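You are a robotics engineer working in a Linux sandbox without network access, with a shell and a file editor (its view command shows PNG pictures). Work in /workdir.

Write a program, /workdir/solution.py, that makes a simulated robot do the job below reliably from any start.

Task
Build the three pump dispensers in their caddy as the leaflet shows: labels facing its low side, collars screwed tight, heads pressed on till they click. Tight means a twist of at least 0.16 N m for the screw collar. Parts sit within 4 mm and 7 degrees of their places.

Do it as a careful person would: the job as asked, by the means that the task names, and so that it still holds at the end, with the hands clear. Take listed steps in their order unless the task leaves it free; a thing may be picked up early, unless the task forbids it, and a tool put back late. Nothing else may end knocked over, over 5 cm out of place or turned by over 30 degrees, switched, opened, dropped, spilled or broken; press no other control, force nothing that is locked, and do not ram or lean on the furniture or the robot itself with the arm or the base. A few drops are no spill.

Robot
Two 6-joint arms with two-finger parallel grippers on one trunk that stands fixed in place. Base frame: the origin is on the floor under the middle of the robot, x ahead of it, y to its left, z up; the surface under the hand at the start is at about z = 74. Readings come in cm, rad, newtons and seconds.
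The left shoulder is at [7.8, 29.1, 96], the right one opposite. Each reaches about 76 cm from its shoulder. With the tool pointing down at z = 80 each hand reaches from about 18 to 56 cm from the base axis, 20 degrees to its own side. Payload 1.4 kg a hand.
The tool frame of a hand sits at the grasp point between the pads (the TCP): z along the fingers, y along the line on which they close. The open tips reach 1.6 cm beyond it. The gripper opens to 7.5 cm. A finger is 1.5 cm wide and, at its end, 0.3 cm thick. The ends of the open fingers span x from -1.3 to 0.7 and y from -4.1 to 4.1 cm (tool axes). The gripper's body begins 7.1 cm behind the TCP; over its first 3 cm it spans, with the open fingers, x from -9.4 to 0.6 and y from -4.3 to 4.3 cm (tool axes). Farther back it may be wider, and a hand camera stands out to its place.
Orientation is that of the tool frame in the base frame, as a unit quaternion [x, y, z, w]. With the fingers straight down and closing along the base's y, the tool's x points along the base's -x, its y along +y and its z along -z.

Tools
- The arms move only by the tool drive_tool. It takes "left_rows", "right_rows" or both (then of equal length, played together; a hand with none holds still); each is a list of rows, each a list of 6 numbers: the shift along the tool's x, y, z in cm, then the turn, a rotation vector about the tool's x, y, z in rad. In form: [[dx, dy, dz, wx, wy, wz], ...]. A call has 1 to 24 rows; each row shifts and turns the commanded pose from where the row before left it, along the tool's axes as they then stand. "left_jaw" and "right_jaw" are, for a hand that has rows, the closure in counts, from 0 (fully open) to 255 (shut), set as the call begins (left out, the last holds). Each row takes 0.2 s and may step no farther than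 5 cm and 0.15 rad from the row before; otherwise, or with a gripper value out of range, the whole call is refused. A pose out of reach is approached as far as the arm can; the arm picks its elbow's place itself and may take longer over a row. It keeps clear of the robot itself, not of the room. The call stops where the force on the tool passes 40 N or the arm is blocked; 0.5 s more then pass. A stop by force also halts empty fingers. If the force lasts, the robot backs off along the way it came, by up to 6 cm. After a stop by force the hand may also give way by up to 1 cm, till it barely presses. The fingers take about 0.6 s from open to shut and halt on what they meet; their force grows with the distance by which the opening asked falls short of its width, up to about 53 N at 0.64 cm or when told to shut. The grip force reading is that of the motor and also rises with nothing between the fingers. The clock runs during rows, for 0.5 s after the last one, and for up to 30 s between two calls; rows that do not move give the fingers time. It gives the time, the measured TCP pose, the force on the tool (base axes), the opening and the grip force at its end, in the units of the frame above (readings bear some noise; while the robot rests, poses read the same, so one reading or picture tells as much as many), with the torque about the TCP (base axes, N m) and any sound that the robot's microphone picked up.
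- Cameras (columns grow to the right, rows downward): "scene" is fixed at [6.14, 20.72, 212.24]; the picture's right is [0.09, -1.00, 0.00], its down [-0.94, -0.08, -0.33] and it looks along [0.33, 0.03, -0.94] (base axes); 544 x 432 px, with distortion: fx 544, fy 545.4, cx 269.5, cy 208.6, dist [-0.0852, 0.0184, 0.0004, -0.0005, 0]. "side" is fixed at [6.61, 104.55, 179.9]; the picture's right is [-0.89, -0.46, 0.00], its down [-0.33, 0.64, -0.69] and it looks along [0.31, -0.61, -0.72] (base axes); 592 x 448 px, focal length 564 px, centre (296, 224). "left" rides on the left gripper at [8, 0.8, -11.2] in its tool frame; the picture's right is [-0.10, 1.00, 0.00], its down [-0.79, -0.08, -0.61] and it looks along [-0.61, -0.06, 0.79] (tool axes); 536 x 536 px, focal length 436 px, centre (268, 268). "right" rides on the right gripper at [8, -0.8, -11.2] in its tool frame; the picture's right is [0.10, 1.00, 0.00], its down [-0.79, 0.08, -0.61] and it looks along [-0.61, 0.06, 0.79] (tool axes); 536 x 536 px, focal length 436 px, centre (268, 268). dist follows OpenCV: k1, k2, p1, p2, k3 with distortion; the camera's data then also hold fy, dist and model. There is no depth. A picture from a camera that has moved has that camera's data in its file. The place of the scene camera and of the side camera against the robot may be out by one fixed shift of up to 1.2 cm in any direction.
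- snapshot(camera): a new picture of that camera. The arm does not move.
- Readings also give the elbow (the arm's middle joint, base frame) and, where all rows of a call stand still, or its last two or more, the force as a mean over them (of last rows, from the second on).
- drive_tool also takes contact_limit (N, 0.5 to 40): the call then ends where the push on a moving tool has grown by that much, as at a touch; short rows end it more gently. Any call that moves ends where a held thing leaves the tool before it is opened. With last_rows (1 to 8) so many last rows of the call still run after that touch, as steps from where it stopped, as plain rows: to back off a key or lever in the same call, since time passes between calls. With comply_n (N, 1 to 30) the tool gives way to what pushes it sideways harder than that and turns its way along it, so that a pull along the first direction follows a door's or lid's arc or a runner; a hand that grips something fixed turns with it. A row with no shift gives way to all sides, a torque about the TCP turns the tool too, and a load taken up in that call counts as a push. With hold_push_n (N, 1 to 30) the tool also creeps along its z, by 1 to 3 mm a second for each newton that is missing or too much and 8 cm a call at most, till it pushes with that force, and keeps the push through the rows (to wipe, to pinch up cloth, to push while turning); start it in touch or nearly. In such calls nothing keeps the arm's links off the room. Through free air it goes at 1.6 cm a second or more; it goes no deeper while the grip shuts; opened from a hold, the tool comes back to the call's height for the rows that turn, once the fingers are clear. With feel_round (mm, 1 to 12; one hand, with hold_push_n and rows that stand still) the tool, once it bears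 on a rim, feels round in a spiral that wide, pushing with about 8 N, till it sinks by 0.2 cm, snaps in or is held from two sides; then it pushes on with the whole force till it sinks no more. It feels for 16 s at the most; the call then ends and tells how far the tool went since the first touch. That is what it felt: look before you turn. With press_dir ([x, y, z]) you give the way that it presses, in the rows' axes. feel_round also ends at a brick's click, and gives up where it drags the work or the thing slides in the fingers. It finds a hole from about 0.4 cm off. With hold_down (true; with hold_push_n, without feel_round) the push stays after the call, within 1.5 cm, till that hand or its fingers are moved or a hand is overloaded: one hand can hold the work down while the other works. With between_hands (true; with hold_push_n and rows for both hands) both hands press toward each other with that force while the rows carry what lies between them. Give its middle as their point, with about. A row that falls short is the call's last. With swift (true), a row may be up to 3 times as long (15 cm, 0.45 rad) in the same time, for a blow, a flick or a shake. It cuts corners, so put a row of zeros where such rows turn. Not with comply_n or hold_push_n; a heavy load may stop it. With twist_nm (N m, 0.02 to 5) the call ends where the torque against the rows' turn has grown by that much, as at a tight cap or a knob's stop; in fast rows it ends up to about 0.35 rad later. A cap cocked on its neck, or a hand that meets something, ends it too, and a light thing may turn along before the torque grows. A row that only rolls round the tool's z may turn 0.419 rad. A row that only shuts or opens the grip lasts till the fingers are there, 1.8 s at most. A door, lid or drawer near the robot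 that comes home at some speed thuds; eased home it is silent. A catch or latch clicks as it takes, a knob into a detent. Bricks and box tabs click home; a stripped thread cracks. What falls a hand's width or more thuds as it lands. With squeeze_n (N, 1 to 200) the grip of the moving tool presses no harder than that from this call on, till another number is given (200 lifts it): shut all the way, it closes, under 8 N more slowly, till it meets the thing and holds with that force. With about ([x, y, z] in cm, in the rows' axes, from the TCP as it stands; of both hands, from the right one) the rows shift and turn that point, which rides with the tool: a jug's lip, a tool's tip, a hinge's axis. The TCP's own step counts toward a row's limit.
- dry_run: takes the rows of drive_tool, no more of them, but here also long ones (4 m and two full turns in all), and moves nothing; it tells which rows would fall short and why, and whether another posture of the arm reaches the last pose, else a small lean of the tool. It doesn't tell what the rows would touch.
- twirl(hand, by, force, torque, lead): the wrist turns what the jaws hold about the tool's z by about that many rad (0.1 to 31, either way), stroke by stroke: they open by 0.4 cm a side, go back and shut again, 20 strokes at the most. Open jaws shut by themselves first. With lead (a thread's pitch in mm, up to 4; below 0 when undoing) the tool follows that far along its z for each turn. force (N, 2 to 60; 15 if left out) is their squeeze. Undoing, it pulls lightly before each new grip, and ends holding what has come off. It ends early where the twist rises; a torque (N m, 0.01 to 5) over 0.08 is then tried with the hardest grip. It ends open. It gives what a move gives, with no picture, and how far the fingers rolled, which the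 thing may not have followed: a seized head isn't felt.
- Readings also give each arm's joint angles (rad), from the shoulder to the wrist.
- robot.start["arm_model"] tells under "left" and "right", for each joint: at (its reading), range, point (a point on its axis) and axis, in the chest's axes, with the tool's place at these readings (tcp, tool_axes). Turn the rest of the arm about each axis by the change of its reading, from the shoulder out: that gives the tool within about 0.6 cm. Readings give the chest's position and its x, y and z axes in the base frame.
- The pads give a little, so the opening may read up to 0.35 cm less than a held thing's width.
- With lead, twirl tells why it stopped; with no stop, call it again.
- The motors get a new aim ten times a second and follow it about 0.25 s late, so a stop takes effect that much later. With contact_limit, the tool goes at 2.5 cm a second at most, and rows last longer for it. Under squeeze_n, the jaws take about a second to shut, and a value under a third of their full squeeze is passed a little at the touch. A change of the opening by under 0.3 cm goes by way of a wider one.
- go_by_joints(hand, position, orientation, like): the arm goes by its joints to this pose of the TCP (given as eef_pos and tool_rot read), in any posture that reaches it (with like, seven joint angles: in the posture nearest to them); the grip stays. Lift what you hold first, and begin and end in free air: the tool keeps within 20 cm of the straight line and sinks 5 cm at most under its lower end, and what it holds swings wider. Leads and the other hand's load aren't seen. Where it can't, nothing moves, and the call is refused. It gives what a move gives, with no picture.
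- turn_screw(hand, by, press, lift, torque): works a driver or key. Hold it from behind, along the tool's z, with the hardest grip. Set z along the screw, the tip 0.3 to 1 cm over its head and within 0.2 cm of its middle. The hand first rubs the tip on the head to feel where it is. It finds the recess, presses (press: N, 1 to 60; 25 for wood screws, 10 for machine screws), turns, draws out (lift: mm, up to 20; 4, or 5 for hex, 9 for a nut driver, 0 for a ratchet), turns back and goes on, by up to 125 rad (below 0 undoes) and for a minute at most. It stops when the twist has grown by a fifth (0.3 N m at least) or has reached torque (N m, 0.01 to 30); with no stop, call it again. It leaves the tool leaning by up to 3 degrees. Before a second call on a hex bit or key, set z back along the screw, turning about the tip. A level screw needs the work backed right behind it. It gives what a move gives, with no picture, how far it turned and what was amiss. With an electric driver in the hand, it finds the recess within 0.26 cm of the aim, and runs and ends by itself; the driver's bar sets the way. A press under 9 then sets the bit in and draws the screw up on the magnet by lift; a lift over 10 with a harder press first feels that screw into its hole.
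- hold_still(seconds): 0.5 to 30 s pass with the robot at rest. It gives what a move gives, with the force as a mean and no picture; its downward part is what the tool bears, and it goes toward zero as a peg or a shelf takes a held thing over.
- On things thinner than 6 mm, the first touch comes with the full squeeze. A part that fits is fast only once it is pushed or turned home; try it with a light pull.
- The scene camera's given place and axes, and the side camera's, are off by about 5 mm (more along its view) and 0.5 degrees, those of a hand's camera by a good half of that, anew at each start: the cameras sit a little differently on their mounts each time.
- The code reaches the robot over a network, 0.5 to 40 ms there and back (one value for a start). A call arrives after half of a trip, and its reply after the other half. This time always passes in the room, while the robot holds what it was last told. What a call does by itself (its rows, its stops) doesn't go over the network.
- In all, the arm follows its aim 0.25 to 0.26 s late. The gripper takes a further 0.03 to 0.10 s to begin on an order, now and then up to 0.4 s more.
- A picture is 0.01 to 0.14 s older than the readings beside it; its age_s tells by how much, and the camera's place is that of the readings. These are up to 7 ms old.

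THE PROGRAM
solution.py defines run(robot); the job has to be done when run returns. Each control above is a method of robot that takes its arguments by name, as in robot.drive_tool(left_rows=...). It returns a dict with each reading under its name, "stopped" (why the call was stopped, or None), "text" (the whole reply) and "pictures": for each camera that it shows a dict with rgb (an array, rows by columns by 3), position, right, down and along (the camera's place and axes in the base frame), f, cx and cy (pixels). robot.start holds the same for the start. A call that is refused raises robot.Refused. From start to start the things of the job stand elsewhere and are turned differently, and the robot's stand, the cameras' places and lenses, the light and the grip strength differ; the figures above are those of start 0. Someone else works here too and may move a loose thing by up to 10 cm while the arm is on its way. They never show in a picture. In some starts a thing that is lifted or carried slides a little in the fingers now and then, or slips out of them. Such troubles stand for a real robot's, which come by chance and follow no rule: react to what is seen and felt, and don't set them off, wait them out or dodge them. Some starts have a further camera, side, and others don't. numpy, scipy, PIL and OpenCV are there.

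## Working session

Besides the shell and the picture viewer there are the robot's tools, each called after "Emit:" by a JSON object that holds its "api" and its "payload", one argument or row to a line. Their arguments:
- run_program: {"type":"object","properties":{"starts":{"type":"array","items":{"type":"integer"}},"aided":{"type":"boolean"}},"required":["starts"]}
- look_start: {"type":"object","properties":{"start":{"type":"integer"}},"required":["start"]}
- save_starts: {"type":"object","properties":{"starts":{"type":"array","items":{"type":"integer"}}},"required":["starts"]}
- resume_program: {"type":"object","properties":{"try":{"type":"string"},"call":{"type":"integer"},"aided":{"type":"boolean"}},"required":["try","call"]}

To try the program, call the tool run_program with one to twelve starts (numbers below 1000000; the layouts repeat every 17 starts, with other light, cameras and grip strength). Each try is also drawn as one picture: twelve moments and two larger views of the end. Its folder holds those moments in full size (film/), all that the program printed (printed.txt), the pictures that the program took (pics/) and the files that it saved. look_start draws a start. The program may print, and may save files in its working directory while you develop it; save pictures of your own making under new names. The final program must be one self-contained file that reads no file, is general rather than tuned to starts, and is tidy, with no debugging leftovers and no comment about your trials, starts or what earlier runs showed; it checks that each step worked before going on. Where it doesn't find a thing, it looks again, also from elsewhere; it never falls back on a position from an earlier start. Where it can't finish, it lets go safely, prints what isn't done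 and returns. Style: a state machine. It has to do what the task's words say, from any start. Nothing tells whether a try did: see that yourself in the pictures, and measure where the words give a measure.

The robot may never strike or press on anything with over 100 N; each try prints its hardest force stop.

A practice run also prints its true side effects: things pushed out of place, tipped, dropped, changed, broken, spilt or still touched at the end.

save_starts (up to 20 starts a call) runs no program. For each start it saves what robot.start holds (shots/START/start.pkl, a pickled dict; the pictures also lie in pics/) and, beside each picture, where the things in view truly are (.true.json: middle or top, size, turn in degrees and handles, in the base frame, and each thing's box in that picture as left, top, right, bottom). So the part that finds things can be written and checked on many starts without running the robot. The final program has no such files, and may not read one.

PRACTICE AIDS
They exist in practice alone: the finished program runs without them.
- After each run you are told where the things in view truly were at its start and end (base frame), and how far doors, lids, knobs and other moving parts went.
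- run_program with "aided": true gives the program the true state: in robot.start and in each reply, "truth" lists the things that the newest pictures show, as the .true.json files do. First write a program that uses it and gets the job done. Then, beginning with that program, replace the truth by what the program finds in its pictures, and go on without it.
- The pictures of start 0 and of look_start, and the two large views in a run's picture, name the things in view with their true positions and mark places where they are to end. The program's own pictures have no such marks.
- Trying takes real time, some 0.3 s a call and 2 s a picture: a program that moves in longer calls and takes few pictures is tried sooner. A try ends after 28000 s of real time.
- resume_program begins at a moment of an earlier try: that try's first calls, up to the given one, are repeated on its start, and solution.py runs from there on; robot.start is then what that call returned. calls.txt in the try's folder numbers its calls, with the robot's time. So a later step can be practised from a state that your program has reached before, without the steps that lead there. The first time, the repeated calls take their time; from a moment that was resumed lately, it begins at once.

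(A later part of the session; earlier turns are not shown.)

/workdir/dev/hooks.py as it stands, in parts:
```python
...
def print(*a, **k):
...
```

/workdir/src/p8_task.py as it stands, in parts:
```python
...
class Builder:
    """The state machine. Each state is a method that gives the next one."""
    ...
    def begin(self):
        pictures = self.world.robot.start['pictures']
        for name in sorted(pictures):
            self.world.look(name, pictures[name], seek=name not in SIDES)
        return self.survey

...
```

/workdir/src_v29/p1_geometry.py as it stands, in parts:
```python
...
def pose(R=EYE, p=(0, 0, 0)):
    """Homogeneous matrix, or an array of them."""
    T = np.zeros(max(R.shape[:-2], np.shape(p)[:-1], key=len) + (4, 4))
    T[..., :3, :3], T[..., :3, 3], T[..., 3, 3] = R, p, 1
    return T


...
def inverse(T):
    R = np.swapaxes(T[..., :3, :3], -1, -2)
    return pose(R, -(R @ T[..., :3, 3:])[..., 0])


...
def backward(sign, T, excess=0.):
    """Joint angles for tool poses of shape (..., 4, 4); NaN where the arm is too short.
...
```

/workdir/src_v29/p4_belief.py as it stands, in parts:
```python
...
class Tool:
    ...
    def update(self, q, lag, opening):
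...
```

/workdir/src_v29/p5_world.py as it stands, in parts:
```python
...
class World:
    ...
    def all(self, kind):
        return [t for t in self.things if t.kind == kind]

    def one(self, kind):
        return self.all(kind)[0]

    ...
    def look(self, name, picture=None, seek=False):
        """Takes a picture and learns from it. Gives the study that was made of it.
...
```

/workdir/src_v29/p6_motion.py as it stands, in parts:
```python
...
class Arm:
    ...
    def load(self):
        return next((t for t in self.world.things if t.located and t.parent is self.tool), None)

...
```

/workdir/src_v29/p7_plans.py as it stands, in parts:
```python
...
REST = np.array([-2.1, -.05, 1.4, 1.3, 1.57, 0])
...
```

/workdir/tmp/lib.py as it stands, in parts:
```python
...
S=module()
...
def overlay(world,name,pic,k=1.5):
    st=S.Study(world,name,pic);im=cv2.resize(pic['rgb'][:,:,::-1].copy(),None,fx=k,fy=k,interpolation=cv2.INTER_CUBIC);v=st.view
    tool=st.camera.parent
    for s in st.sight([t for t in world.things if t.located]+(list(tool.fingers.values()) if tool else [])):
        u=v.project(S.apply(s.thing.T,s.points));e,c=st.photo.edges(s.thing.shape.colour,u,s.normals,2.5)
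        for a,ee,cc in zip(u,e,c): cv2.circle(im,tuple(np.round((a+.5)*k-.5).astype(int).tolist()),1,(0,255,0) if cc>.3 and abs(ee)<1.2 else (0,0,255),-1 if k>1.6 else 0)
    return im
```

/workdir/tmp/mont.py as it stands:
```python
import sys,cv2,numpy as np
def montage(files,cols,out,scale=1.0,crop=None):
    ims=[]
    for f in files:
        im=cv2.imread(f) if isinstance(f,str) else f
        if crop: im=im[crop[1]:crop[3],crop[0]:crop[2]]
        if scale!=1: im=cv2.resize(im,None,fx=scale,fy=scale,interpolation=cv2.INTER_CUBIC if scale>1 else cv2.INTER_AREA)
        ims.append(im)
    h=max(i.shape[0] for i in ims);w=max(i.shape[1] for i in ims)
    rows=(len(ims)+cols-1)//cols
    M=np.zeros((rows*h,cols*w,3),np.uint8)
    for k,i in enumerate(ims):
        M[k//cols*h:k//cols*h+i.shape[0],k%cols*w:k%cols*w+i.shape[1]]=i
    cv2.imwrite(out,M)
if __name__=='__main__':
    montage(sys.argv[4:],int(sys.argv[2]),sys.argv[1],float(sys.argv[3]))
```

```bash
cd /workdir/tmp; export OMP_NUM_THREADS=1 OPENBLAS_NUM_THREADS=1; cat > off.py <<'EOF'
from lib import *
def pic(run,n):
    f=glob.glob(f'/workdir/runs/{run}/pics/{n:03d}_*.json')[0];p=json.load(open(f));p['rgb']=cv2.imread(f[:-4]+'png')[:,:,::-1].copy()
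    return f.split('_')[-1][:-5],p
class Rob:
    class Refused(Exception): pass
def builder(s):
    r=Rob();r.start=pickle.load(open(f'/workdir/shots/{s}/start.pkl','rb'));b=S.Builder(r);b.begin();return b
def pose_to(b,name,p,opening=None):
    w=b.world
    if name not in S.SIDES: return
    axes=np.array([p['right'],p['down'],p['along']],float).T;l,_,r=np.linalg.svd(axes)
    T=S.pose(l@r,p['position'])@S.inverse(w.cameras[name].anchor);tool=w.tools[name]
    tool.update(S.backward(tool.sign,T,.5),np.zeros(6),opening or tool.opening)
def rest(b):
    for t in b.world.tools.values(): t.update(S.REST.copy(),np.zeros(6),t.opening)
def show(n,name,st,w):
    print(n,name,w.table_colours[name].round(),' '.join('%s%.2f/%.2f'%(t.kind[:3],st.qualities.get(t,-1),s) for t,s in st.shares.items() if t.kind!='finger'),*['MISS'+t.kind for t in st.missing],'caddyvotes %.1f'%w.one('caddy').votes)
def feed(b,run,n,opening=None,seek=False):
    name,p=pic(run,n);rest(b);pose_to(b,name,p,opening);st=b.world.look(name,p,seek);show(n,name,st,b.world);return name,p,st
if __name__=='__main__':
    from mont import montage
    b=builder(203);run='029_start203';ims=[]
    for n in (7,8,12,15,18,20): feed(b,run,n,seek=True)
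    w=b.world;print([(t.kind,t.p.round(1)) for t in w.things if t.kind in('pump','rack')])
    for t in w.all('pump'): t.located=t.p[1]<-1
    for n,o in ((421,3),(426,3),(430,3),(432,3),(436,3)):
        name,p,st=feed(b,run,n,o);ims.append(overlay(w,name,p,1))
    b=builder(202);run='029_start202';w=b.world
    for n in (7,8,12,14,17,19,22,24): name,p,st=feed(b,run,n,seek=True);ims+=[overlay(w,name,p,1)]*(n in(7,12,14))
    print([(t.kind,t.p.round(1)) for t in w.things if t.kind in('caddy','seal') and t.located])
    montage(ims,4,'m.png',.62)
EOF
python off.py; cd ..; P=runs/029_start202/pics; python tmp/mont.py tmp/m2.png 4 0.55 $P/592_left.png $P/596_left.png $P/602_left.png $P/604_left.png $P/606_left.png $P/609_left.png $P/611_left.png $P/616_left.png $P/618_left.png $P/623_left.png $P/629_right.png $P/636_left.png
```

```text
7 scene [173. 156. 131.] gre0.86/1.00 blu0.54/1.00 sea0.86/1.00 sea0.86/1.00 sea1.00/1.00 cad0.96/1.00 bro0.83/1.00 rac0.88/1.00 col1.00/1.00 col1.00/1.00 col1.00/1.00 hea1.00/1.00 hea1.00/1.00 hea0.98/1.00 pum0.61/0.54 pum0.61/0.54 pum0.60/0.53 caddyvotes 0.0
8 side [191. 168. 137.] gre0.77/1.00 blu0.92/1.00 sea0.93/1.00 sea0.86/1.00 sea0.53/1.00 cad0.55/0.89 bro0.89/1.00 rac0.82/0.91 col1.00/1.00 col1.00/1.00 col1.00/1.00 hea1.00/1.00 hea1.00/1.00 hea0.97/0.77 pum0.54/0.68 pum0.50/0.68 caddyvotes 0.0
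12 left [195. 172. 140.] blu0.87/0.77 sea0.91/1.00 cad0.88/0.82 rac0.85/0.84 col1.00/1.00 hea1.00/1.00 hea0.87/1.00 hea1.00/0.97 pum0.60/1.05 pum0.72/1.36 pum0.97/0.57 caddyvotes 3.0
15 left [174. 153. 123.] rac0.99/0.87 hea0.86/1.00 hea0.92/1.00 pum0.90/1.56 pum0.93/1.54 pum0.84/1.47 caddyvotes 3.0
18 left [199. 175. 142.] gre0.94/1.00 caddyvotes 3.0
20 left [173. 152. 123.] bro0.70/1.00 caddyvotes 3.0
[('rack', array([54.7,  2.1, 74. ])), ('pump', array([54.6, -3.9, 86. ])), ('pump', array([54.7,  2.1, 86. ])), ('pump', array([54.7,  8.1, 86. ]))]
421 left [173. 152. 122.] rac1.00/0.75 hea0.85/1.00 pum0.91/1.73 caddyvotes 3.0
426 right [205. 178. 145.] bro-1.00/0.16 rac1.00/0.80 col1.00/1.00 hea0.93/0.73 pum0.78/1.72 pum-1.00/1.41 pum-1.00/1.83 MISSpump MISSpump caddyvotes 3.0
430 right [182. 158. 128.] rac1.00/0.60 col1.00/0.88 hea0.92/1.00 hea0.81/1.00 pum0.88/1.62 pum-1.00/1.02 pum-1.00/1.96 MISSpump MISSpump caddyvotes 3.0
432 right [202. 175. 142.] rac1.00/0.84 col1.00/1.00 pum0.86/1.43 pum-1.00/1.20 pum-1.00/1.88 MISSpump MISSpump caddyvotes 3.0
436 right [202. 175. 142.] bro-1.00/0.81 rac1.00/0.53 pum0.96/0.75 pum-1.00/0.90 pum-1.00/1.01 MISSbrown MISSpump MISSpump caddyvotes 3.0
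7 scene [195. 183. 158.] gre0.94/1.00 blu0.74/0.91 sea0.62/1.00 sea0.59/1.00 sea0.76/1.00 cad0.71/1.00 bro0.76/1.00 rac0.78/1.00 col1.00/1.00 col0.94/1.00 col1.00/1.00 hea0.76/1.00 hea0.97/1.00 hea0.98/1.00 pum0.87/0.39 pum1.00/0.43 pum1.00/0.47 caddyvotes 0.0
8 side [208. 188. 162.] gre0.88/1.00 blu0.90/0.89 sea0.93/1.00 sea0.87/1.00 sea0.60/1.00 cad0.93/0.96 bro0.79/1.00 rac0.90/0.95 col1.00/1.00 col1.00/1.00 col1.00/1.00 hea0.98/1.00 hea0.96/0.71 hea1.00/1.00 pum0.58/0.64 pum0.76/0.63 caddyvotes 0.0
12 left [255. 254. 215.] cad-1.00/0.97 rac-1.00/0.11 col1.00/0.78 hea0.97/1.00 MISScaddy caddyvotes 0.0
14 left [255. 255. 254.] gre0.87/0.50 sea0.62/1.00 cad-1.00/0.97 col1.00/0.89 MISScaddy caddyvotes 0.0
17 left [255. 255. 232.] col1.00/0.90 hea-1.00/0.42 caddyvotes 0.0
19 left [255. 255. 235.]  caddyvotes 0.0
22 left [255. 255. 254.] col0.98/1.00 caddyvotes 0.0
24 left [255. 255. 252.] rac1.00/0.22 col1.00/1.00 col0.89/1.00 hea0.98/1.00 pum0.89/0.58 caddyvotes 0.0
[('seal', array([49.4, 66.8, 74. ])), ('seal', array([35.2, 51.9, 74. ])), ('caddy', array([53. , 39.9, 74. ]))]
```

View /workdir/tmp/m.png

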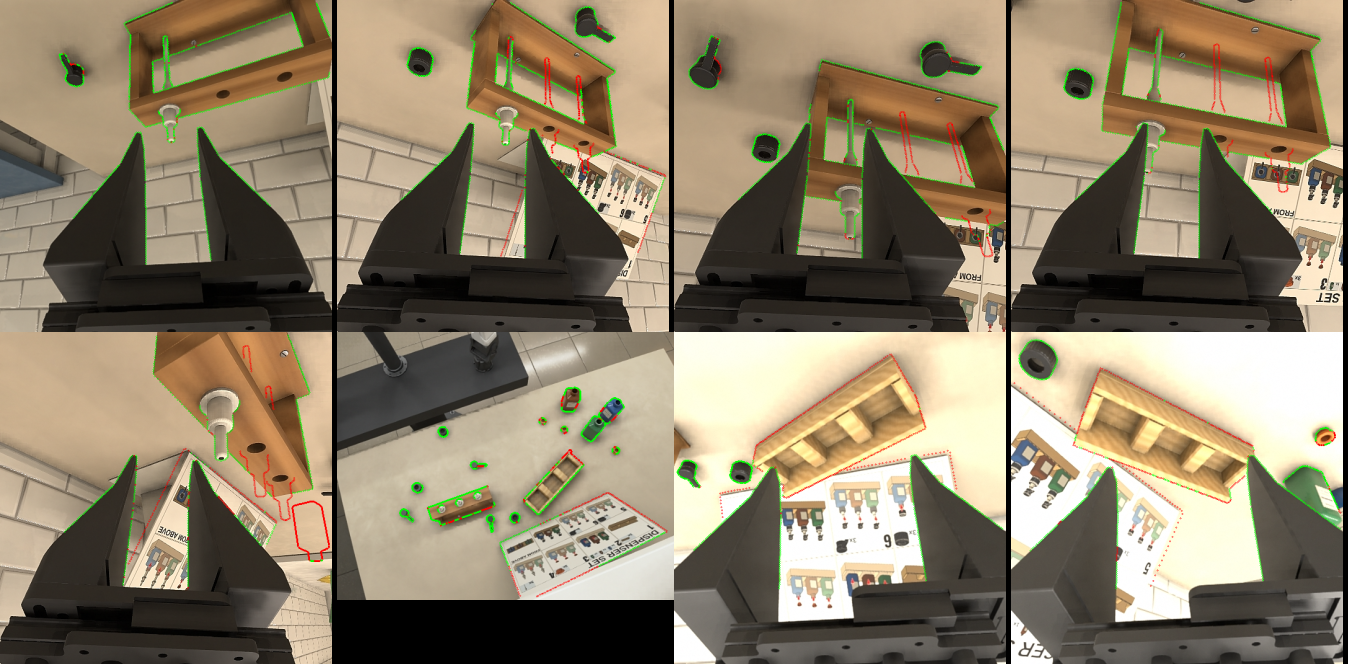

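View /workdir/tmp/m2.png

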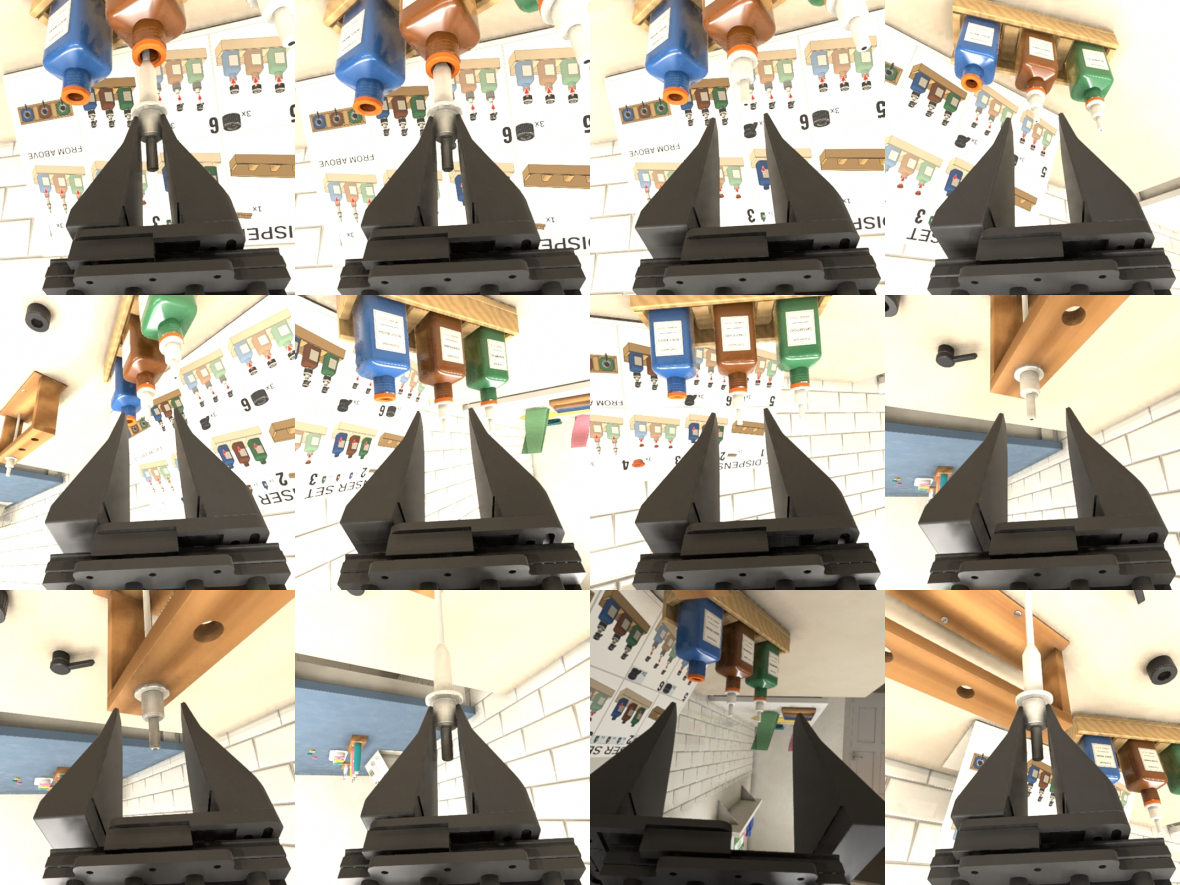

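```bash
cd /workdir; wc -l src/*.py; cat src/p8_task.py
```

```text
   200 src/p1_geometry.py
   144 src/p2_shapes.py
   201 src/p3_vision.py
   253 src/p4_belief.py
   633 src/p5_world.py
   368 src/p6_motion.py
   454 src/p7_plans.py
   767 src/p8_task.py
  3020 total


# -------------------------------------------------------------------------------------- task

LET_GO, SEATED = spread(.15, .15, .02, .04), spread(.05, .03, .004, .02)
PITCH, THREAD, FREE_RUN = .3, .6, 11.7
SNUG, TIGHT = .09, .27
POCKET_PLAY, RAKE_STROKE = .13, 5.5
PATIENCE = 24


class Job:
    """One part of the leaflet's list and the pocket that it belongs to."""

    def __init__(self, kind, pocket):
        self.kind, self.pocket, self.spec = kind, pocket, PARTS[kind]
        self.part, self.done, self.attempts, self.misfits = None, False, 0, 0
        self.puzzling, self.turned, self.idle_twists, self.snug_at = False, 0., [], None

    def __str__(self):
        bottle = COLOURS[self.pocket] + ' bottle'
        return bottle if self.kind in COLOURS else '%s of the %s' % (self.kind, bottle)


class Builder:
    """The state machine. Each state is a method that gives the next one."""

    def __init__(self, robot):
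        self.world = world = World(robot)
        self.arms = [Arm(world, side) for side in SIDES]
        for arm, other in zip(self.arms, self.arms[::-1]):
            arm.other = other
            arm.read(robot.start)
        self.caddy = world.one('caddy')
        self.jobs = [Job(kind or colour, pocket)
                     for kind in (None, 'seal', 'pump', 'collar', 'head')
                     for pocket, colour in enumerate(COLOURS)]
        self.job = self.plan = self.strokes = self.heading = self.way_out = self.taken = None
        self.wanted = self.unsearched = None
        self.state, self.setbacks, self.gathering = self.begin, 0, True

    def step(self):
        setbacks = Setback, self.world.robot.Refused, ValueError, LookupError, ArithmeticError
        try:
            self.state = self.state()
        except setbacks as setback:
            print('%s: %s' % (self.job or 'start', setback))
            self.setbacks += 1
            if self.setbacks == 3 * PATIENCE:
                for job in self.jobs:
                    job.attempts = 2 * PATIENCE
            self.state = self.slipped if isinstance(setback, Slip) else self.recover
            if self.setbacks >= 4 * PATIENCE:
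                self.state = self.give_up if self.setbacks == 4 * PATIENCE else None

    @property
    def held(self):
        return next((arm.load for arm in self.arms if arm.load), None)

    # ---- looking

    def rest(self, arm):
        if norm(arm.tool.q - REST) > .2:
            arm.travel(REST)

    def overview(self):
        """Looks through the fixed cameras."""
        for name in self.world.cameras:
            if name not in SIDES:
                self.world.look(name, seek=not all(thing.located for thing in self.world.things))

    def view(self, points, distance, thing=None):
        """Looks at some points with the hand that sees them best. Gives the study, if any."""
        (_, q), arm = min(((best_view(arm, points, distance, thing), arm) for arm in self.arms),
                          key=lambda offer: offer[0][0])
        if q is None:
            return None
        if thing:
            thing.viewpoints.append(arm.view_from(q).p)
        if Room(arm).clearance(q[None], arm.balls())[0] < FAR - .1:
            self.rest(arm.other)
        try:
            arm.travel(q)
        except Setback:
            self.rest(arm.other)
            arm.travel(q)
        return self.world.look(arm.side, seek=not all(t.located for t in self.world.things))

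    def examine(self, thing):
        """Looks at a thing from new sides until it is clear how it stands, or that it's gone."""
        misses = 0
        for _ in range(5):
            points = apply(thing.T, thing.shape.points[::1 + len(thing.shape.points) // 40])
            study = self.view(points, 24 + thing.shape.radius, thing)
            if study and thing in study.clear and not thing.ambiguous:
                return
            misses += bool(study and thing in study.missing)
            if misses == 2 or not thing.located:
                break
        if misses == 2 or thing.kind in PARTS and not thing.parent:
            self.world.lose(thing)
        raise Setback('got no clear view of the %s' % thing)

    def has_moved(self, arm, thing):
        """Looks with a hand's camera. Tells if a thing isn't where it was."""
        before = thing.T
        study = self.world.look(arm.side)
        distance, angle = gap(before, thing.T)
        gone = not thing.located or thing in study.missing and not study.fills(thing)
        return gone or distance > 2 or angle > .4

    def loose_parts(self):
        return [t for t in self.world.all(self.job.kind) if t.located and not t.fitted]

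    def begin(self):
        pictures = self.world.robot.start['pictures']
        for name in sorted(pictures):
            self.world.look(name, pictures[name], seek=name not in SIDES)
        return self.survey

    def survey(self):
        for arm in self.arms:
            self.rest(arm)
        self.overview()
        for thing in (self.caddy, self.world.one('rack'), *map(self.world.one, COLOURS)):
            if thing.located and (thing.ambiguous or thing.kind == 'rack'):
                self.examine(thing)
        return self.choose

    def seek(self, thing):
        """Starts a search where a thing was last seen from close by, or else next to the robot."""
        spots = table_spots(self.world, 5., 16)
        hint = thing.p if thing.confirmed else (25, 20, TABLE)
        self.wanted, self.unsearched = thing, spots[np.argsort(norm((spots - hint)[:, :2], axis=1))]
        self.world.tumbled.update([thing.kind] * bool(self.job.attempts > 1))
        return self.search

    def search(self):
        """Goes over the table with the hands' cameras."""
        spots = self.unsearched
        if self.wanted.located:
            return self.choose
        if not len(spots):
            self.job.attempts += PATIENCE // 4
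            raise Setback('found no %s' % self.wanted)
        self.unsearched = spots[1:]
        study = self.view(spots[norm(spots - spots[0], axis=1) < 9] + UP, 30)
        if study:
            seen = ~study.scenery(study.bodies).hides(spots + UP, None)
            seen &= study.view.inside(study.view.project(spots), 30)
            seen &= study.view.depth(spots) < 60
            self.unsearched = spots[~seen & (norm(spots - spots[0], axis=1) > 6)]
        return self.search

    # ---- planning

    def pending(self):
        """The first job that is still to do, unless an earlier one of its bottle has failed."""
        failed = {job.pocket for job in self.jobs if not job.done and job.attempts >= PATIENCE}
        return next((job for job in self.jobs if not job.done and job.pocket not in failed), None)

    def goal(self, kind):
        """Where a part of this kind belongs in the pocket of the job."""
        pocket, spec = self.job.pocket, PARTS[kind]
        if kind in COLOURS:
            return Place(self.caddy, shift((POCKETS[pocket], 0, CADDY_FLOOR)), spec.entry)
        bottle = self.world.one(COLOURS[pocket])
        yaw = yaw_of(self.caddy.T) - yaw_of(bottle.T)
        return Place(bottle, standing(spec.seat * UP, yaw), spec.entry)

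    def misplacement(self, part):
        """A part's pose in the frame of its place, in the nearest turn that looks alike."""
        error = inverse(self.goal(part.kind).T) @ part.T
        period = {'head': 2 * math.pi}.get(part.kind, math.pi if part.kind in COLOURS else 1e-6)
        return error @ spun(wrap(yaw_of(error), period) - yaw_of(error))

    def sits(self, part):
        error = self.misplacement(part)
        return (not part.doubted and not isinstance(part.parent, Tool) and norm(error[:2, 3]) < .33
                and abs(error[2, 3]) < .35 and lean_of(error) < .1 and abs(yaw_of(error)) < .085)

    def choose(self):
        held = self.held
        if held and held.fitted and self.job.attempts < PATIENCE + 3:
            self.job.attempts += 1
            return self.align
        for job in self.jobs:
            job.done = job.done and job.part.fitted
        self.job = job = self.pending()
        if job and self.gathering and (not held or held.kind == 'pump'):
            return self.gather
        if held and not (job and job.kind == held.kind):
            return self.put_aside
        if not job:
            return self.finish
        job.attempts += 1
        if job.part and job.part.fitted:
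            return self.take_collar if job.kind == 'collar' else self.trim
        job.part = None
        if not held:
            self.overview()
        parts = [held] if held else self.loose_parts()
        if not self.caddy.located or not parts:
            return self.seek(min(self.caddy, *self.world.all(job.kind), key=lambda t: t.located))
        for thing in (self.caddy, *parts):
            if thing is not held and (thing.ambiguous or thing.doubted):
                self.examine(thing)
        parts = [part for part in parts if part.located]
        for part in parts:
            if job.kind != 'head' and self.sits(part):
                return self.accept(part)
        self.plan = self.best_plan(parts)
        if held:
            return self.align if self.plan.arm else self.put_aside
        if not self.plan.arm:
            self.gathering = True
            for part in parts:
                part.doubted = True
            raise Setback('no hand can take it')
        return self.approach

    def best_plan(self, parts):
        """Fits a part directly if that is easy enough, else by way of another place."""
        arms, job, goal = self.arms, self.job, self.goal(self.job.kind)
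        fittings = {arm: fitting_costs(arm, parts[0], goal) for arm in arms}
        picks = {part: {arm: pick_costs(arm, part) for arm in arms} for part in parts}
        plan = cheapest(best_carry(arm, part, picks[part][arm], goal, fittings[arm])
                        for arm in arms for part in parts)
        if self.held and job.misfits % 6 == 5:
            plan = plan._replace(cost=plan.cost + 30)
        if plan.cost > 7:
            relays = [plan_relay(part, picks[part], goal, fittings) for part in parts]
            plan = cheapest([plan, *relays])
        return plan

    def gather(self):
        """Brings forward the parts that are hard to grip, or will be beside the full caddy."""
        loose = [t for t in self.world.things
                 if t.kind in PARTS and not t.parent and t.errands < PATIENCE]
        parts = [t for t in loose if t.kind not in SMALL and t.located and remote(self.arms, t)]
        with filled(self.caddy):
            parts += [t for t in loose
                      if t.kind in SMALL and (not t.located or remote(self.arms, t))]
        for part in sorted(parts, key=lambda t: t.located and trouble(self.arms, t)):
            if not part.located:
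                part.errands += PATIENCE // 2
                return self.seek(part)
            if part.doubted or part.ambiguous or not part.confirmed:
                part.errands += .5
                self.examine(part)
                return self.choose
            self.plan = plan_fetch(self.arms, part)
            part.errands += 1 if self.plan.arm or self.held else 4
            if self.plan.arm:
                return self.approach
        self.gathering = bool(self.held)
        return self.put_aside if self.held else self.choose

    def put_aside(self):
        """Takes the part in the hand to a free spot, or else back to where it was taken."""
        (part, origin), holder = self.taken, next(arm for arm in self.arms if arm.load)
        self.plan = plan_aside(self.arms, part)
        if not self.plan.arm:
            self.plan = Plan(0, holder, part, None, origin)
        return self.align

    # ---- fetching

    def reach(self, arm, part, hover, opening):
        """Brings a hand to a pose near a part. Tells if the part is still there."""
        self.rest(arm.other)
        if not arm.load:
            arm.jaws(opening)
        arm.travel(arm.postures(hover))
        part.loosen(spread(.05, 0, 0, .01))
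        return not self.has_moved(arm, part)

    def preview(self, arm, points, hover):
        """Turns the hand's camera on points that it won't show from a pose. Tells if it did."""
        posture = arm.postures(hover)
        view = arm.view_from(posture)
        if view.inside(view.project(points)).all():
            return False
        _, posture = best_view(arm, points, 18, near=posture)
        if posture is not None:
            arm.travel(posture)
        return posture is not None

    def close_in(self, arm, part, grip):
        """Lines the open hand up with a grip by sight, and moves onto it."""
        near = grip @ shift((0, 0, -1.5))
        self.way_out = arm, withdrawn(part.T @ grip)
        arm.glide(part.T @ near)
        arm.settle(part.T @ near, PAD, spread(.3, .5, .03, .05), 2)
        if self.has_moved(arm, part):
            raise Setback('the %s is no longer where it was' % part)
        arm.glide(part.T @ grip, .7)
        arm.settle(part.T @ grip, PAD, spread(.15, .14, .025, .05), 5)

    def pinch(self, arm, part):
        spec = PARTS[part.kind]
        arm.jaws(0, spec.squeeze)
        if not .6 * spec.width < arm.tool.opening < spec.width + .6:
            part.doubted = True
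            raise Setback('the fingers did not close on the %s' % part)

    def approach(self):
        _, arm, part, grip, place = self.plan
        part.failures += 1
        if place.entry:
            there = self.reach(arm, part, withdrawn(part.T @ grip), PARTS[part.kind].width + WIDE)
            return self.grasp if there else self.choose
        self.rest(arm.other)
        if not arm.load:
            arm.jaws(0)
        marks = apply(part.T, ring(1, 2)[::5])
        if self.preview(arm, marks, self.beside(4)) and self.has_moved(arm, part):
            return self.choose
        return self.drag if self.reach(arm, part, self.beside(4), 0) else self.choose

    def grasp(self):
        _, arm, part, grip, _ = self.plan
        tool, lift = arm.tool, lift_of(part)
        if part.kind == 'seal' and part.parent:
            grip = raised(grip, .3)
        self.close_in(arm, part, grip)
        self.pinch(arm, part)
        self.taken = part, Place(part.parent, part.local(), lift)
        self.world.take(part, tool, grip)
        part.failures -= 1
        self.leave(arm, raised(tool.T, lift))
        self.world.look(arm.side)
        return self.choose if self.gathering and part.kind == 'pump' else self.align

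    def beside(self, height):
        """The tool's pose at a height over the start of a drag."""
        _, arm, part, grip, _ = self.plan
        probe = shift(part.p + height * UP) @ grip
        return probe @ inverse(arm.load.local()) if arm.load else probe
< truncated lines 350-447 >
...e it."""
        _, arm, part, _, place = self.plan
        if part.kind == 'pump' and self.job.puzzling:
            return self.check_seal
        self.rest(arm.other)
        hover = self.carried_to(place.entry + HOVER)
        if not place.anchor:
            arm.travel(arm.postures(hover))
            self.world.look(arm.side, seek=True)
            return self.set_down
        marks = apply(place.anchor.T, ring(9.5, 2.5)[::5])
        previewed = place.anchor is not self.caddy and self.preview(arm, marks, hover)
        if previewed and self.place_has_moved():
            return self.choose
        arm.travel(arm.postures(self.carried_to(place.entry + HOVER)))
        if self.place_has_moved():
            return self.choose
        self.way_out = arm, self.carried_to(place.entry + HOVER)
        arm.glide(self.carried_to(place.entry + .8), .8)
        self.world.look(arm.side)
        return self.inspect if self.job.puzzling or part.kind == 'pump' else self.thread

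    def check_seal(self):
        """A pump that was drawn out again may have cocked the seal, or taken it along."""
        self.job.puzzling = False
        for seal in self.world.all('seal'):
            if seal.fitted and seal.parent is self.plan.place.anchor:
                seal.unsettle(3, 5)
                self.world.let_go = seal
                self.examine(seal)
                seal.fitted = self.sits(seal)
        return self.choose

    def inspect(self):
        """The free hand's camera shows a pump, or a part after a misfit, from another side.

        The holding hand's own camera then checks what was made of that.
        """
        _, arm, part, _, _ = self.plan
        self.job.puzzling = False
        part.viewpoints = [self.world.cameras[arm.side].p]
        marks = apply(part.T, ring(part.shape.bottom, 1.2)[::5])
        _, posture = best_view(arm.other, marks, 22, part)
        if posture is not None:
            arm.other.travel(posture)
            part.unsettle(1, 1)
            self.world.look(arm.other.side)
            self.rest(arm.other)
            self.world.look(arm.side)
        return self.thread

    def thread(self):
        """Leads the part down the stretch where it has play."""
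        arm, entry, snug = self.plan.arm, self.spec.entry, self.spec.snug
        self.job.puzzling = self.plan.part.kind == 'pump'
        if entry > snug:
            self.line_up(self.guess(.3) @ self.carried_to(entry + .5), 1.5, 4)
            for height in sorted({max(entry - 3, snug + .8), snug + .8}, reverse=True):
                self.lower(height)
                self.world.look(arm.side)
                beside, above = self.offset(entry - height)
                if beside > .9 or above > height + 1.5:
                    raise self.misfit('it missed its way in')
        return self.centre

    def centre(self):
        """Lines the part up closely, just over where its play ends."""
        snug = self.spec.snug
        self.line_up(self.guess(.1) @ self.carried_to(snug + .3), 1.5, 3)
        self.world.look(self.plan.arm.side)
        self.line_up(self.guess(.1) @ self.carried_to(snug), 1, 3 if snug else 5)
        return self.work_in if snug else self.release

    def work_in(self):
        """Sinks the part into its place. Turning it to and fro eases it past a rim."""
        head = self.plan.part.kind == 'head'
        self.plan.arm.sounds = ''
        for push, sweep in ((0, 0), (1, .3), (1.5, -.3), (3, .3), (4, -.3)):
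            self.lower(0, push, sweep)
            if self.offset()[1] < (.95 if head else .38):
                return self.press if head else self.release
        raise self.misfit('it caught on the rim')

    def press(self):
        """Pushes a head onto its stem, harder and harder, until it clicks."""
        arm = self.plan.arm
        for push in range(8, 33, 4):
            self.lower(np.clip(self.offset()[1], 0, .8), push)
            if 'snap' in arm.sounds or 'click' in arm.sounds:
                return self.release
        raise self.misfit('it did not click')

    def set_down(self):
        self.way_out = self.plan.arm, self.plan.arm.tool.T
        self.lower(0, 2)
        if self.offset()[1] < -.7:
            raise Setback('the table is not where it should be')
        return self.release

    def release(self):
        _, arm, part, _, place = self.plan
        arm.relax()
        if place.anchor:
            part.attach(place.anchor, LET_GO)
            part.anchor[2, 3] = place.local[2, 3]
            place.anchor.loosen(spread(0, 0, 0, .04 * (part.kind == 'head')))
            self.world.let_go = part
        else:
            part.put(None, shift((part.p - place.T[:3, 3]) * (1, 1, 0)) @ place.T, ON_TABLE * .3)
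            part.poise = 1.
        part.doubted, part.viewpoints = True, []
        for head in {part, self.job.part} & {*self.world.all('head')}:
            head.votes = 0.
        self.way_out = arm, withdrawn(arm.tool.T)
        arm.jaws(arm.tool.opening + NARROW)
        self.leave(arm, withdrawn(arm.tool.T))
        if not place.anchor and place.T[2, 2] < .99:
            self.world.lose(part)
        self.world.look(arm.side, seek=not part.located)
        if place.anchor and place.anchor.kind != 'rack':
            return self.verify
        self.job.misfits = 0
        return self.choose

    def verify(self):
        """Checks by sight that the part sits in its place. A head that has clicked stays on.

        One that doesn't seem to sit gets a second look from another side.
        """
        _, arm, part, _, _ = self.plan
        if part.kind == 'head':
            self.job.part, part.fitted = part, True
        elif not self.sits(part):
            part.unsettle(1, 1)
            part.doubted, part.viewpoints = True, [self.world.cameras[arm.side].p]
        for thing in (part, self.job.part or part):
            if thing.doubted or thing.ambiguous:
                self.examine(thing)
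        if not self.sits(part) and part.kind != 'head':
            raise self.misfit('the %s does not sit in its place' % part)
        return self.accept(part)

    def accept(self, part):
        job, place = self.job, self.goal(part.kind)
        beside = self.misplacement(part)[:3, 3] * (1, 1, 0) * (part.kind in COLOURS)
        yaw = yaw_of(inverse(place.T) @ part.T)
        part.put(place.anchor, place.local @ standing(beside, yaw), SEATED)
        part.votes = SURE if part.kind == 'collar' else part.votes
        part.fitted, job.part, job.done = True, job.part or part, part.kind != 'collar'
        if job.kind == 'head':
            job.done = max(map(abs, self.askew())) < .065 + .002 * job.attempts
        self.world.let_go, job.misfits = None, 0
        self.gathering = job.kind not in ('collar', 'head')
        return self.choose

    # ---- screwing

    def round_collar(self, heading):
        return standing(self.job.part.p) @ grips('collar', heading, self.strokes.tilt + 0 * heading)

    def hand_heading(self):
        T = self.strokes.arm.tool.T
        return self.heading + wrap(math.atan2(-T[0, 1], T[1, 1]) - self.heading)

    def take_collar(self):
        collar = self.job.part
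        self.strokes = strokes = min((plan_strokes(arm, collar) for arm in self.arms),
                                     key=lambda plan: plan.cost)
        if math.isinf(strokes.cost):
            raise Setback('no hand can turn it')
        grip = inverse(collar.T) @ self.round_collar(strokes.first)
        self.plan = Plan(strokes.cost, strokes.arm, collar, grip)
        opening = self.job.spec.width + NARROW
        if not self.reach(strokes.arm, collar, withdrawn(collar.T @ grip), opening):
            self.examine(collar)
            return self.choose
        self.close_in(strokes.arm, collar, grip)
        self.pinch(strokes.arm, collar)
        self.heading = strokes.first
        return self.screw

    def swing_back(self):
        """Lets go of the collar and takes it again at the start of the stroke."""
        collar, (_, arm, _, first, _) = self.job.part, self.strokes
        arm.relax()
        arm.jaws(self.job.spec.width + NARROW)
        headings = np.linspace(self.heading, first, 2 + int((first - self.heading) / .13))
        arm.follow(arm.postures(self.round_collar(headings[1:])))
        collar.parent.loosen(spread(.05, 0, 0, .06))
        self.caddy.loosen(spread(.1, 0, 0, .01))
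        self.world.look(arm.side)
        arm.settle(self.round_collar(first), PAD, spread(.17, .17, .035, .2), 4)
        self.pinch(arm, collar)
        self.heading = first
        return self.screw

    def screw(self):
        """Turns the collar briskly while it runs free, and then by small steps until it's tight.

        Toward the end the hand presses down, so that the caddy doesn't turn along.
        """
        job, (_, arm, _, first, last) = self.job, self.strokes
        collar, room = job.part, self.heading - last
        brisk = job.turned < FREE_RUN - .15 and job.snug_at is None
        last_stroke_begins = not brisk and job.turned < FREE_RUN + .1
        if room < .03 or last_stroke_begins and room < min(1.4, first - last - .3):
            return self.swing_back
        step = min(room, FREE_RUN - job.turned if brisk else .14 if job.snug_at is None else .05)
        headings = np.linspace(self.heading, self.heading - step, 2 + int(step / .14))[1:]
        path = arm.postures(self.round_collar(headings)) + arm.strain(collar.p, 3 if brisk else 13)
        before = self.hand_heading()
        stopped = arm.work(path, **({'twist_nm': .25} if brisk else {}))
        self.heading -= step
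        job.turned += before - self.hand_heading()
        if stopped:
            self.heading = self.hand_heading()
        collar.anchor[2, 3] = job.spec.seat - min(PITCH * job.turned / (2 * math.pi), THREAD)
        self.way_out = arm, withdrawn(arm.tool.T)
        twist = arm.reply[arm.side + '_moment'][2]
        rise = twist - np.median(job.idle_twists[-3:] or [.05])
        if rise < SNUG or brisk and not stopped:
            job.idle_twists += [twist] * (job.snug_at is None)
        elif job.snug_at is None:
            job.snug_at = job.turned
        if rise > TIGHT and not brisk:
            return self.square
        if job.turned > (2 * FREE_RUN if job.snug_at is None else job.snug_at + 1):
            job.snug_at, job.turned = None, FREE_RUN
            raise Setback('it turns without getting tight')
        return self.screw

    # ---- setting straight

    def askew(self):
        """By how much the job's head and its bottle are turned from the caddy's low side."""
        return [yaw_of(self.misplacement(thing)) for thing in (self.job.part, self.job.part.parent)]

    def trim(self):
        """Turns a head on its stem until it points the way of the label.

        The bottle goes along until it meets the walls of its pocket.
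        """
        head = self.job.part
        if head.doubted or head.ambiguous:
            self.examine(head)
            return self.accept(head)
        bottle, (nozzle, label) = head.parent, self.askew()
        end = -math.copysign(POCKET_PLAY, nozzle - label) if abs(nozzle - label) > .04 else label
        angle = np.clip(end - nozzle, -.7, .7) * (end != label)
        costs = np.array([sum(grip_costs(arm, head, head.T @ spun(yaw), 1, NARROW, [head])
                              for yaw in (0, angle)) + 3 * (TILTS - .1) ** 2 for arm in self.arms])
        if np.isinf(costs.min()):
            raise Setback('no hand can turn it')
        side, *k = np.unravel_index(costs.argmin(), costs.shape)
        arm, grip = self.arms[side], grips('head', HEADINGS[tuple(k)], TILTS[tuple(k)])
        self.plan = Plan(costs.min(), arm, head, grip)
        if not self.reach(arm, head, withdrawn(head.T @ grip), self.job.spec.width + NARROW):
            return self.choose
        self.close_in(arm, head, grip)
        self.pinch(arm, head)
        before, yaws = arm.tool.T, np.linspace(0, angle, 9)
        arm.work(arm.postures(standing(head.p, yaws) @ shift(-head.p) @ before))
        bottle.spin(end - label)
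        head.spin(yaw_of(arm.tool.T @ inverse(before)) - end + label, .1)
        return self.square

    def square(self):
        """The bottle went along as far as its pocket lets it: it is put back by its top."""
        arm, bottle = self.plan.arm, self.job.part.parent
        arm.relax()
        self.caddy.loosen(spread(.3, 0, 0, .03))
        bottle.loosen(spread(.15, 0, .01, .1))
        self.world.look(arm.side)
        place = self.goal(bottle.kind)
        turned = yaw_of(inverse(place.T) @ bottle.T) - yaw_of(self.misplacement(bottle))
        self.plan = Plan(0, arm, bottle, None, place._replace(local=place.local @ spun(turned)))
        self.taken = bottle, self.plan.place
        bottle.attach(arm.tool, IN_HAND)
        self.way_out = arm, self.carried_to(place.entry + HOVER)
        return self.centre

    # ---- setbacks and the end

    def slipped(self):
        """A part that slips out over its place, or where it was taken, has likely dropped in."""
        (part, origin), goal = self.taken, self.plan.place
        foot = part.shape.bottom * UP
        for place in (goal, origin) if self.plan.part is part and goal else (origin,):
            beside = apply(part.T, foot) - apply(place.T, foot)
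            if not part.located and norm(beside[:2]) < 1.5 and beside[2] < place.entry + 4:
                part.put(place.anchor, place.local, LET_GO if place.anchor else ON_TABLE)
                part.doubted, self.world.let_go = True, part
                self.world.question(part)
        return self.recover

    def recover(self):
        """Takes a hand out of a tight spot. It lets go of anything that it isn't carrying."""
        if self.way_out:
            (arm, way_out), self.way_out = self.way_out, None
            arm.relax()
            if not arm.load and arm.tool.opening > .6:
                arm.jaws(max(arm.tool.opening, self.spec.width + NARROW))
            arm.retreat(way_out)
        return self.choose

    def give_up(self):
        """Lowers what is still in a hand until it rests on something, and lets go."""
        for arm in self.arms:
            if arm.load:
                height = apply(arm.load.T, arm.load.shape.points)[:, 2].min() - TABLE
                arm.work(arm.line(raised(arm.tool.T, -height), 1.), contact_limit=8)
                arm.jaws(arm.tool.opening + WIDE)
                arm.load.attach(None, FALLEN)
                arm.glide(withdrawn(arm.tool.T))
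        return self.finish

    def finish(self):
        for arm in self.arms:
            self.rest(arm)
        return None

    def report(self):
        undone = [str(job) for job in self.jobs if not job.done]
        print('Not done: %s.' % ', '.join(undone) if undone else 'All three dispensers are built.')


def run(robot):
    builder = Builder(robot)
    while builder.state:
        builder.step()
    builder.report()
```

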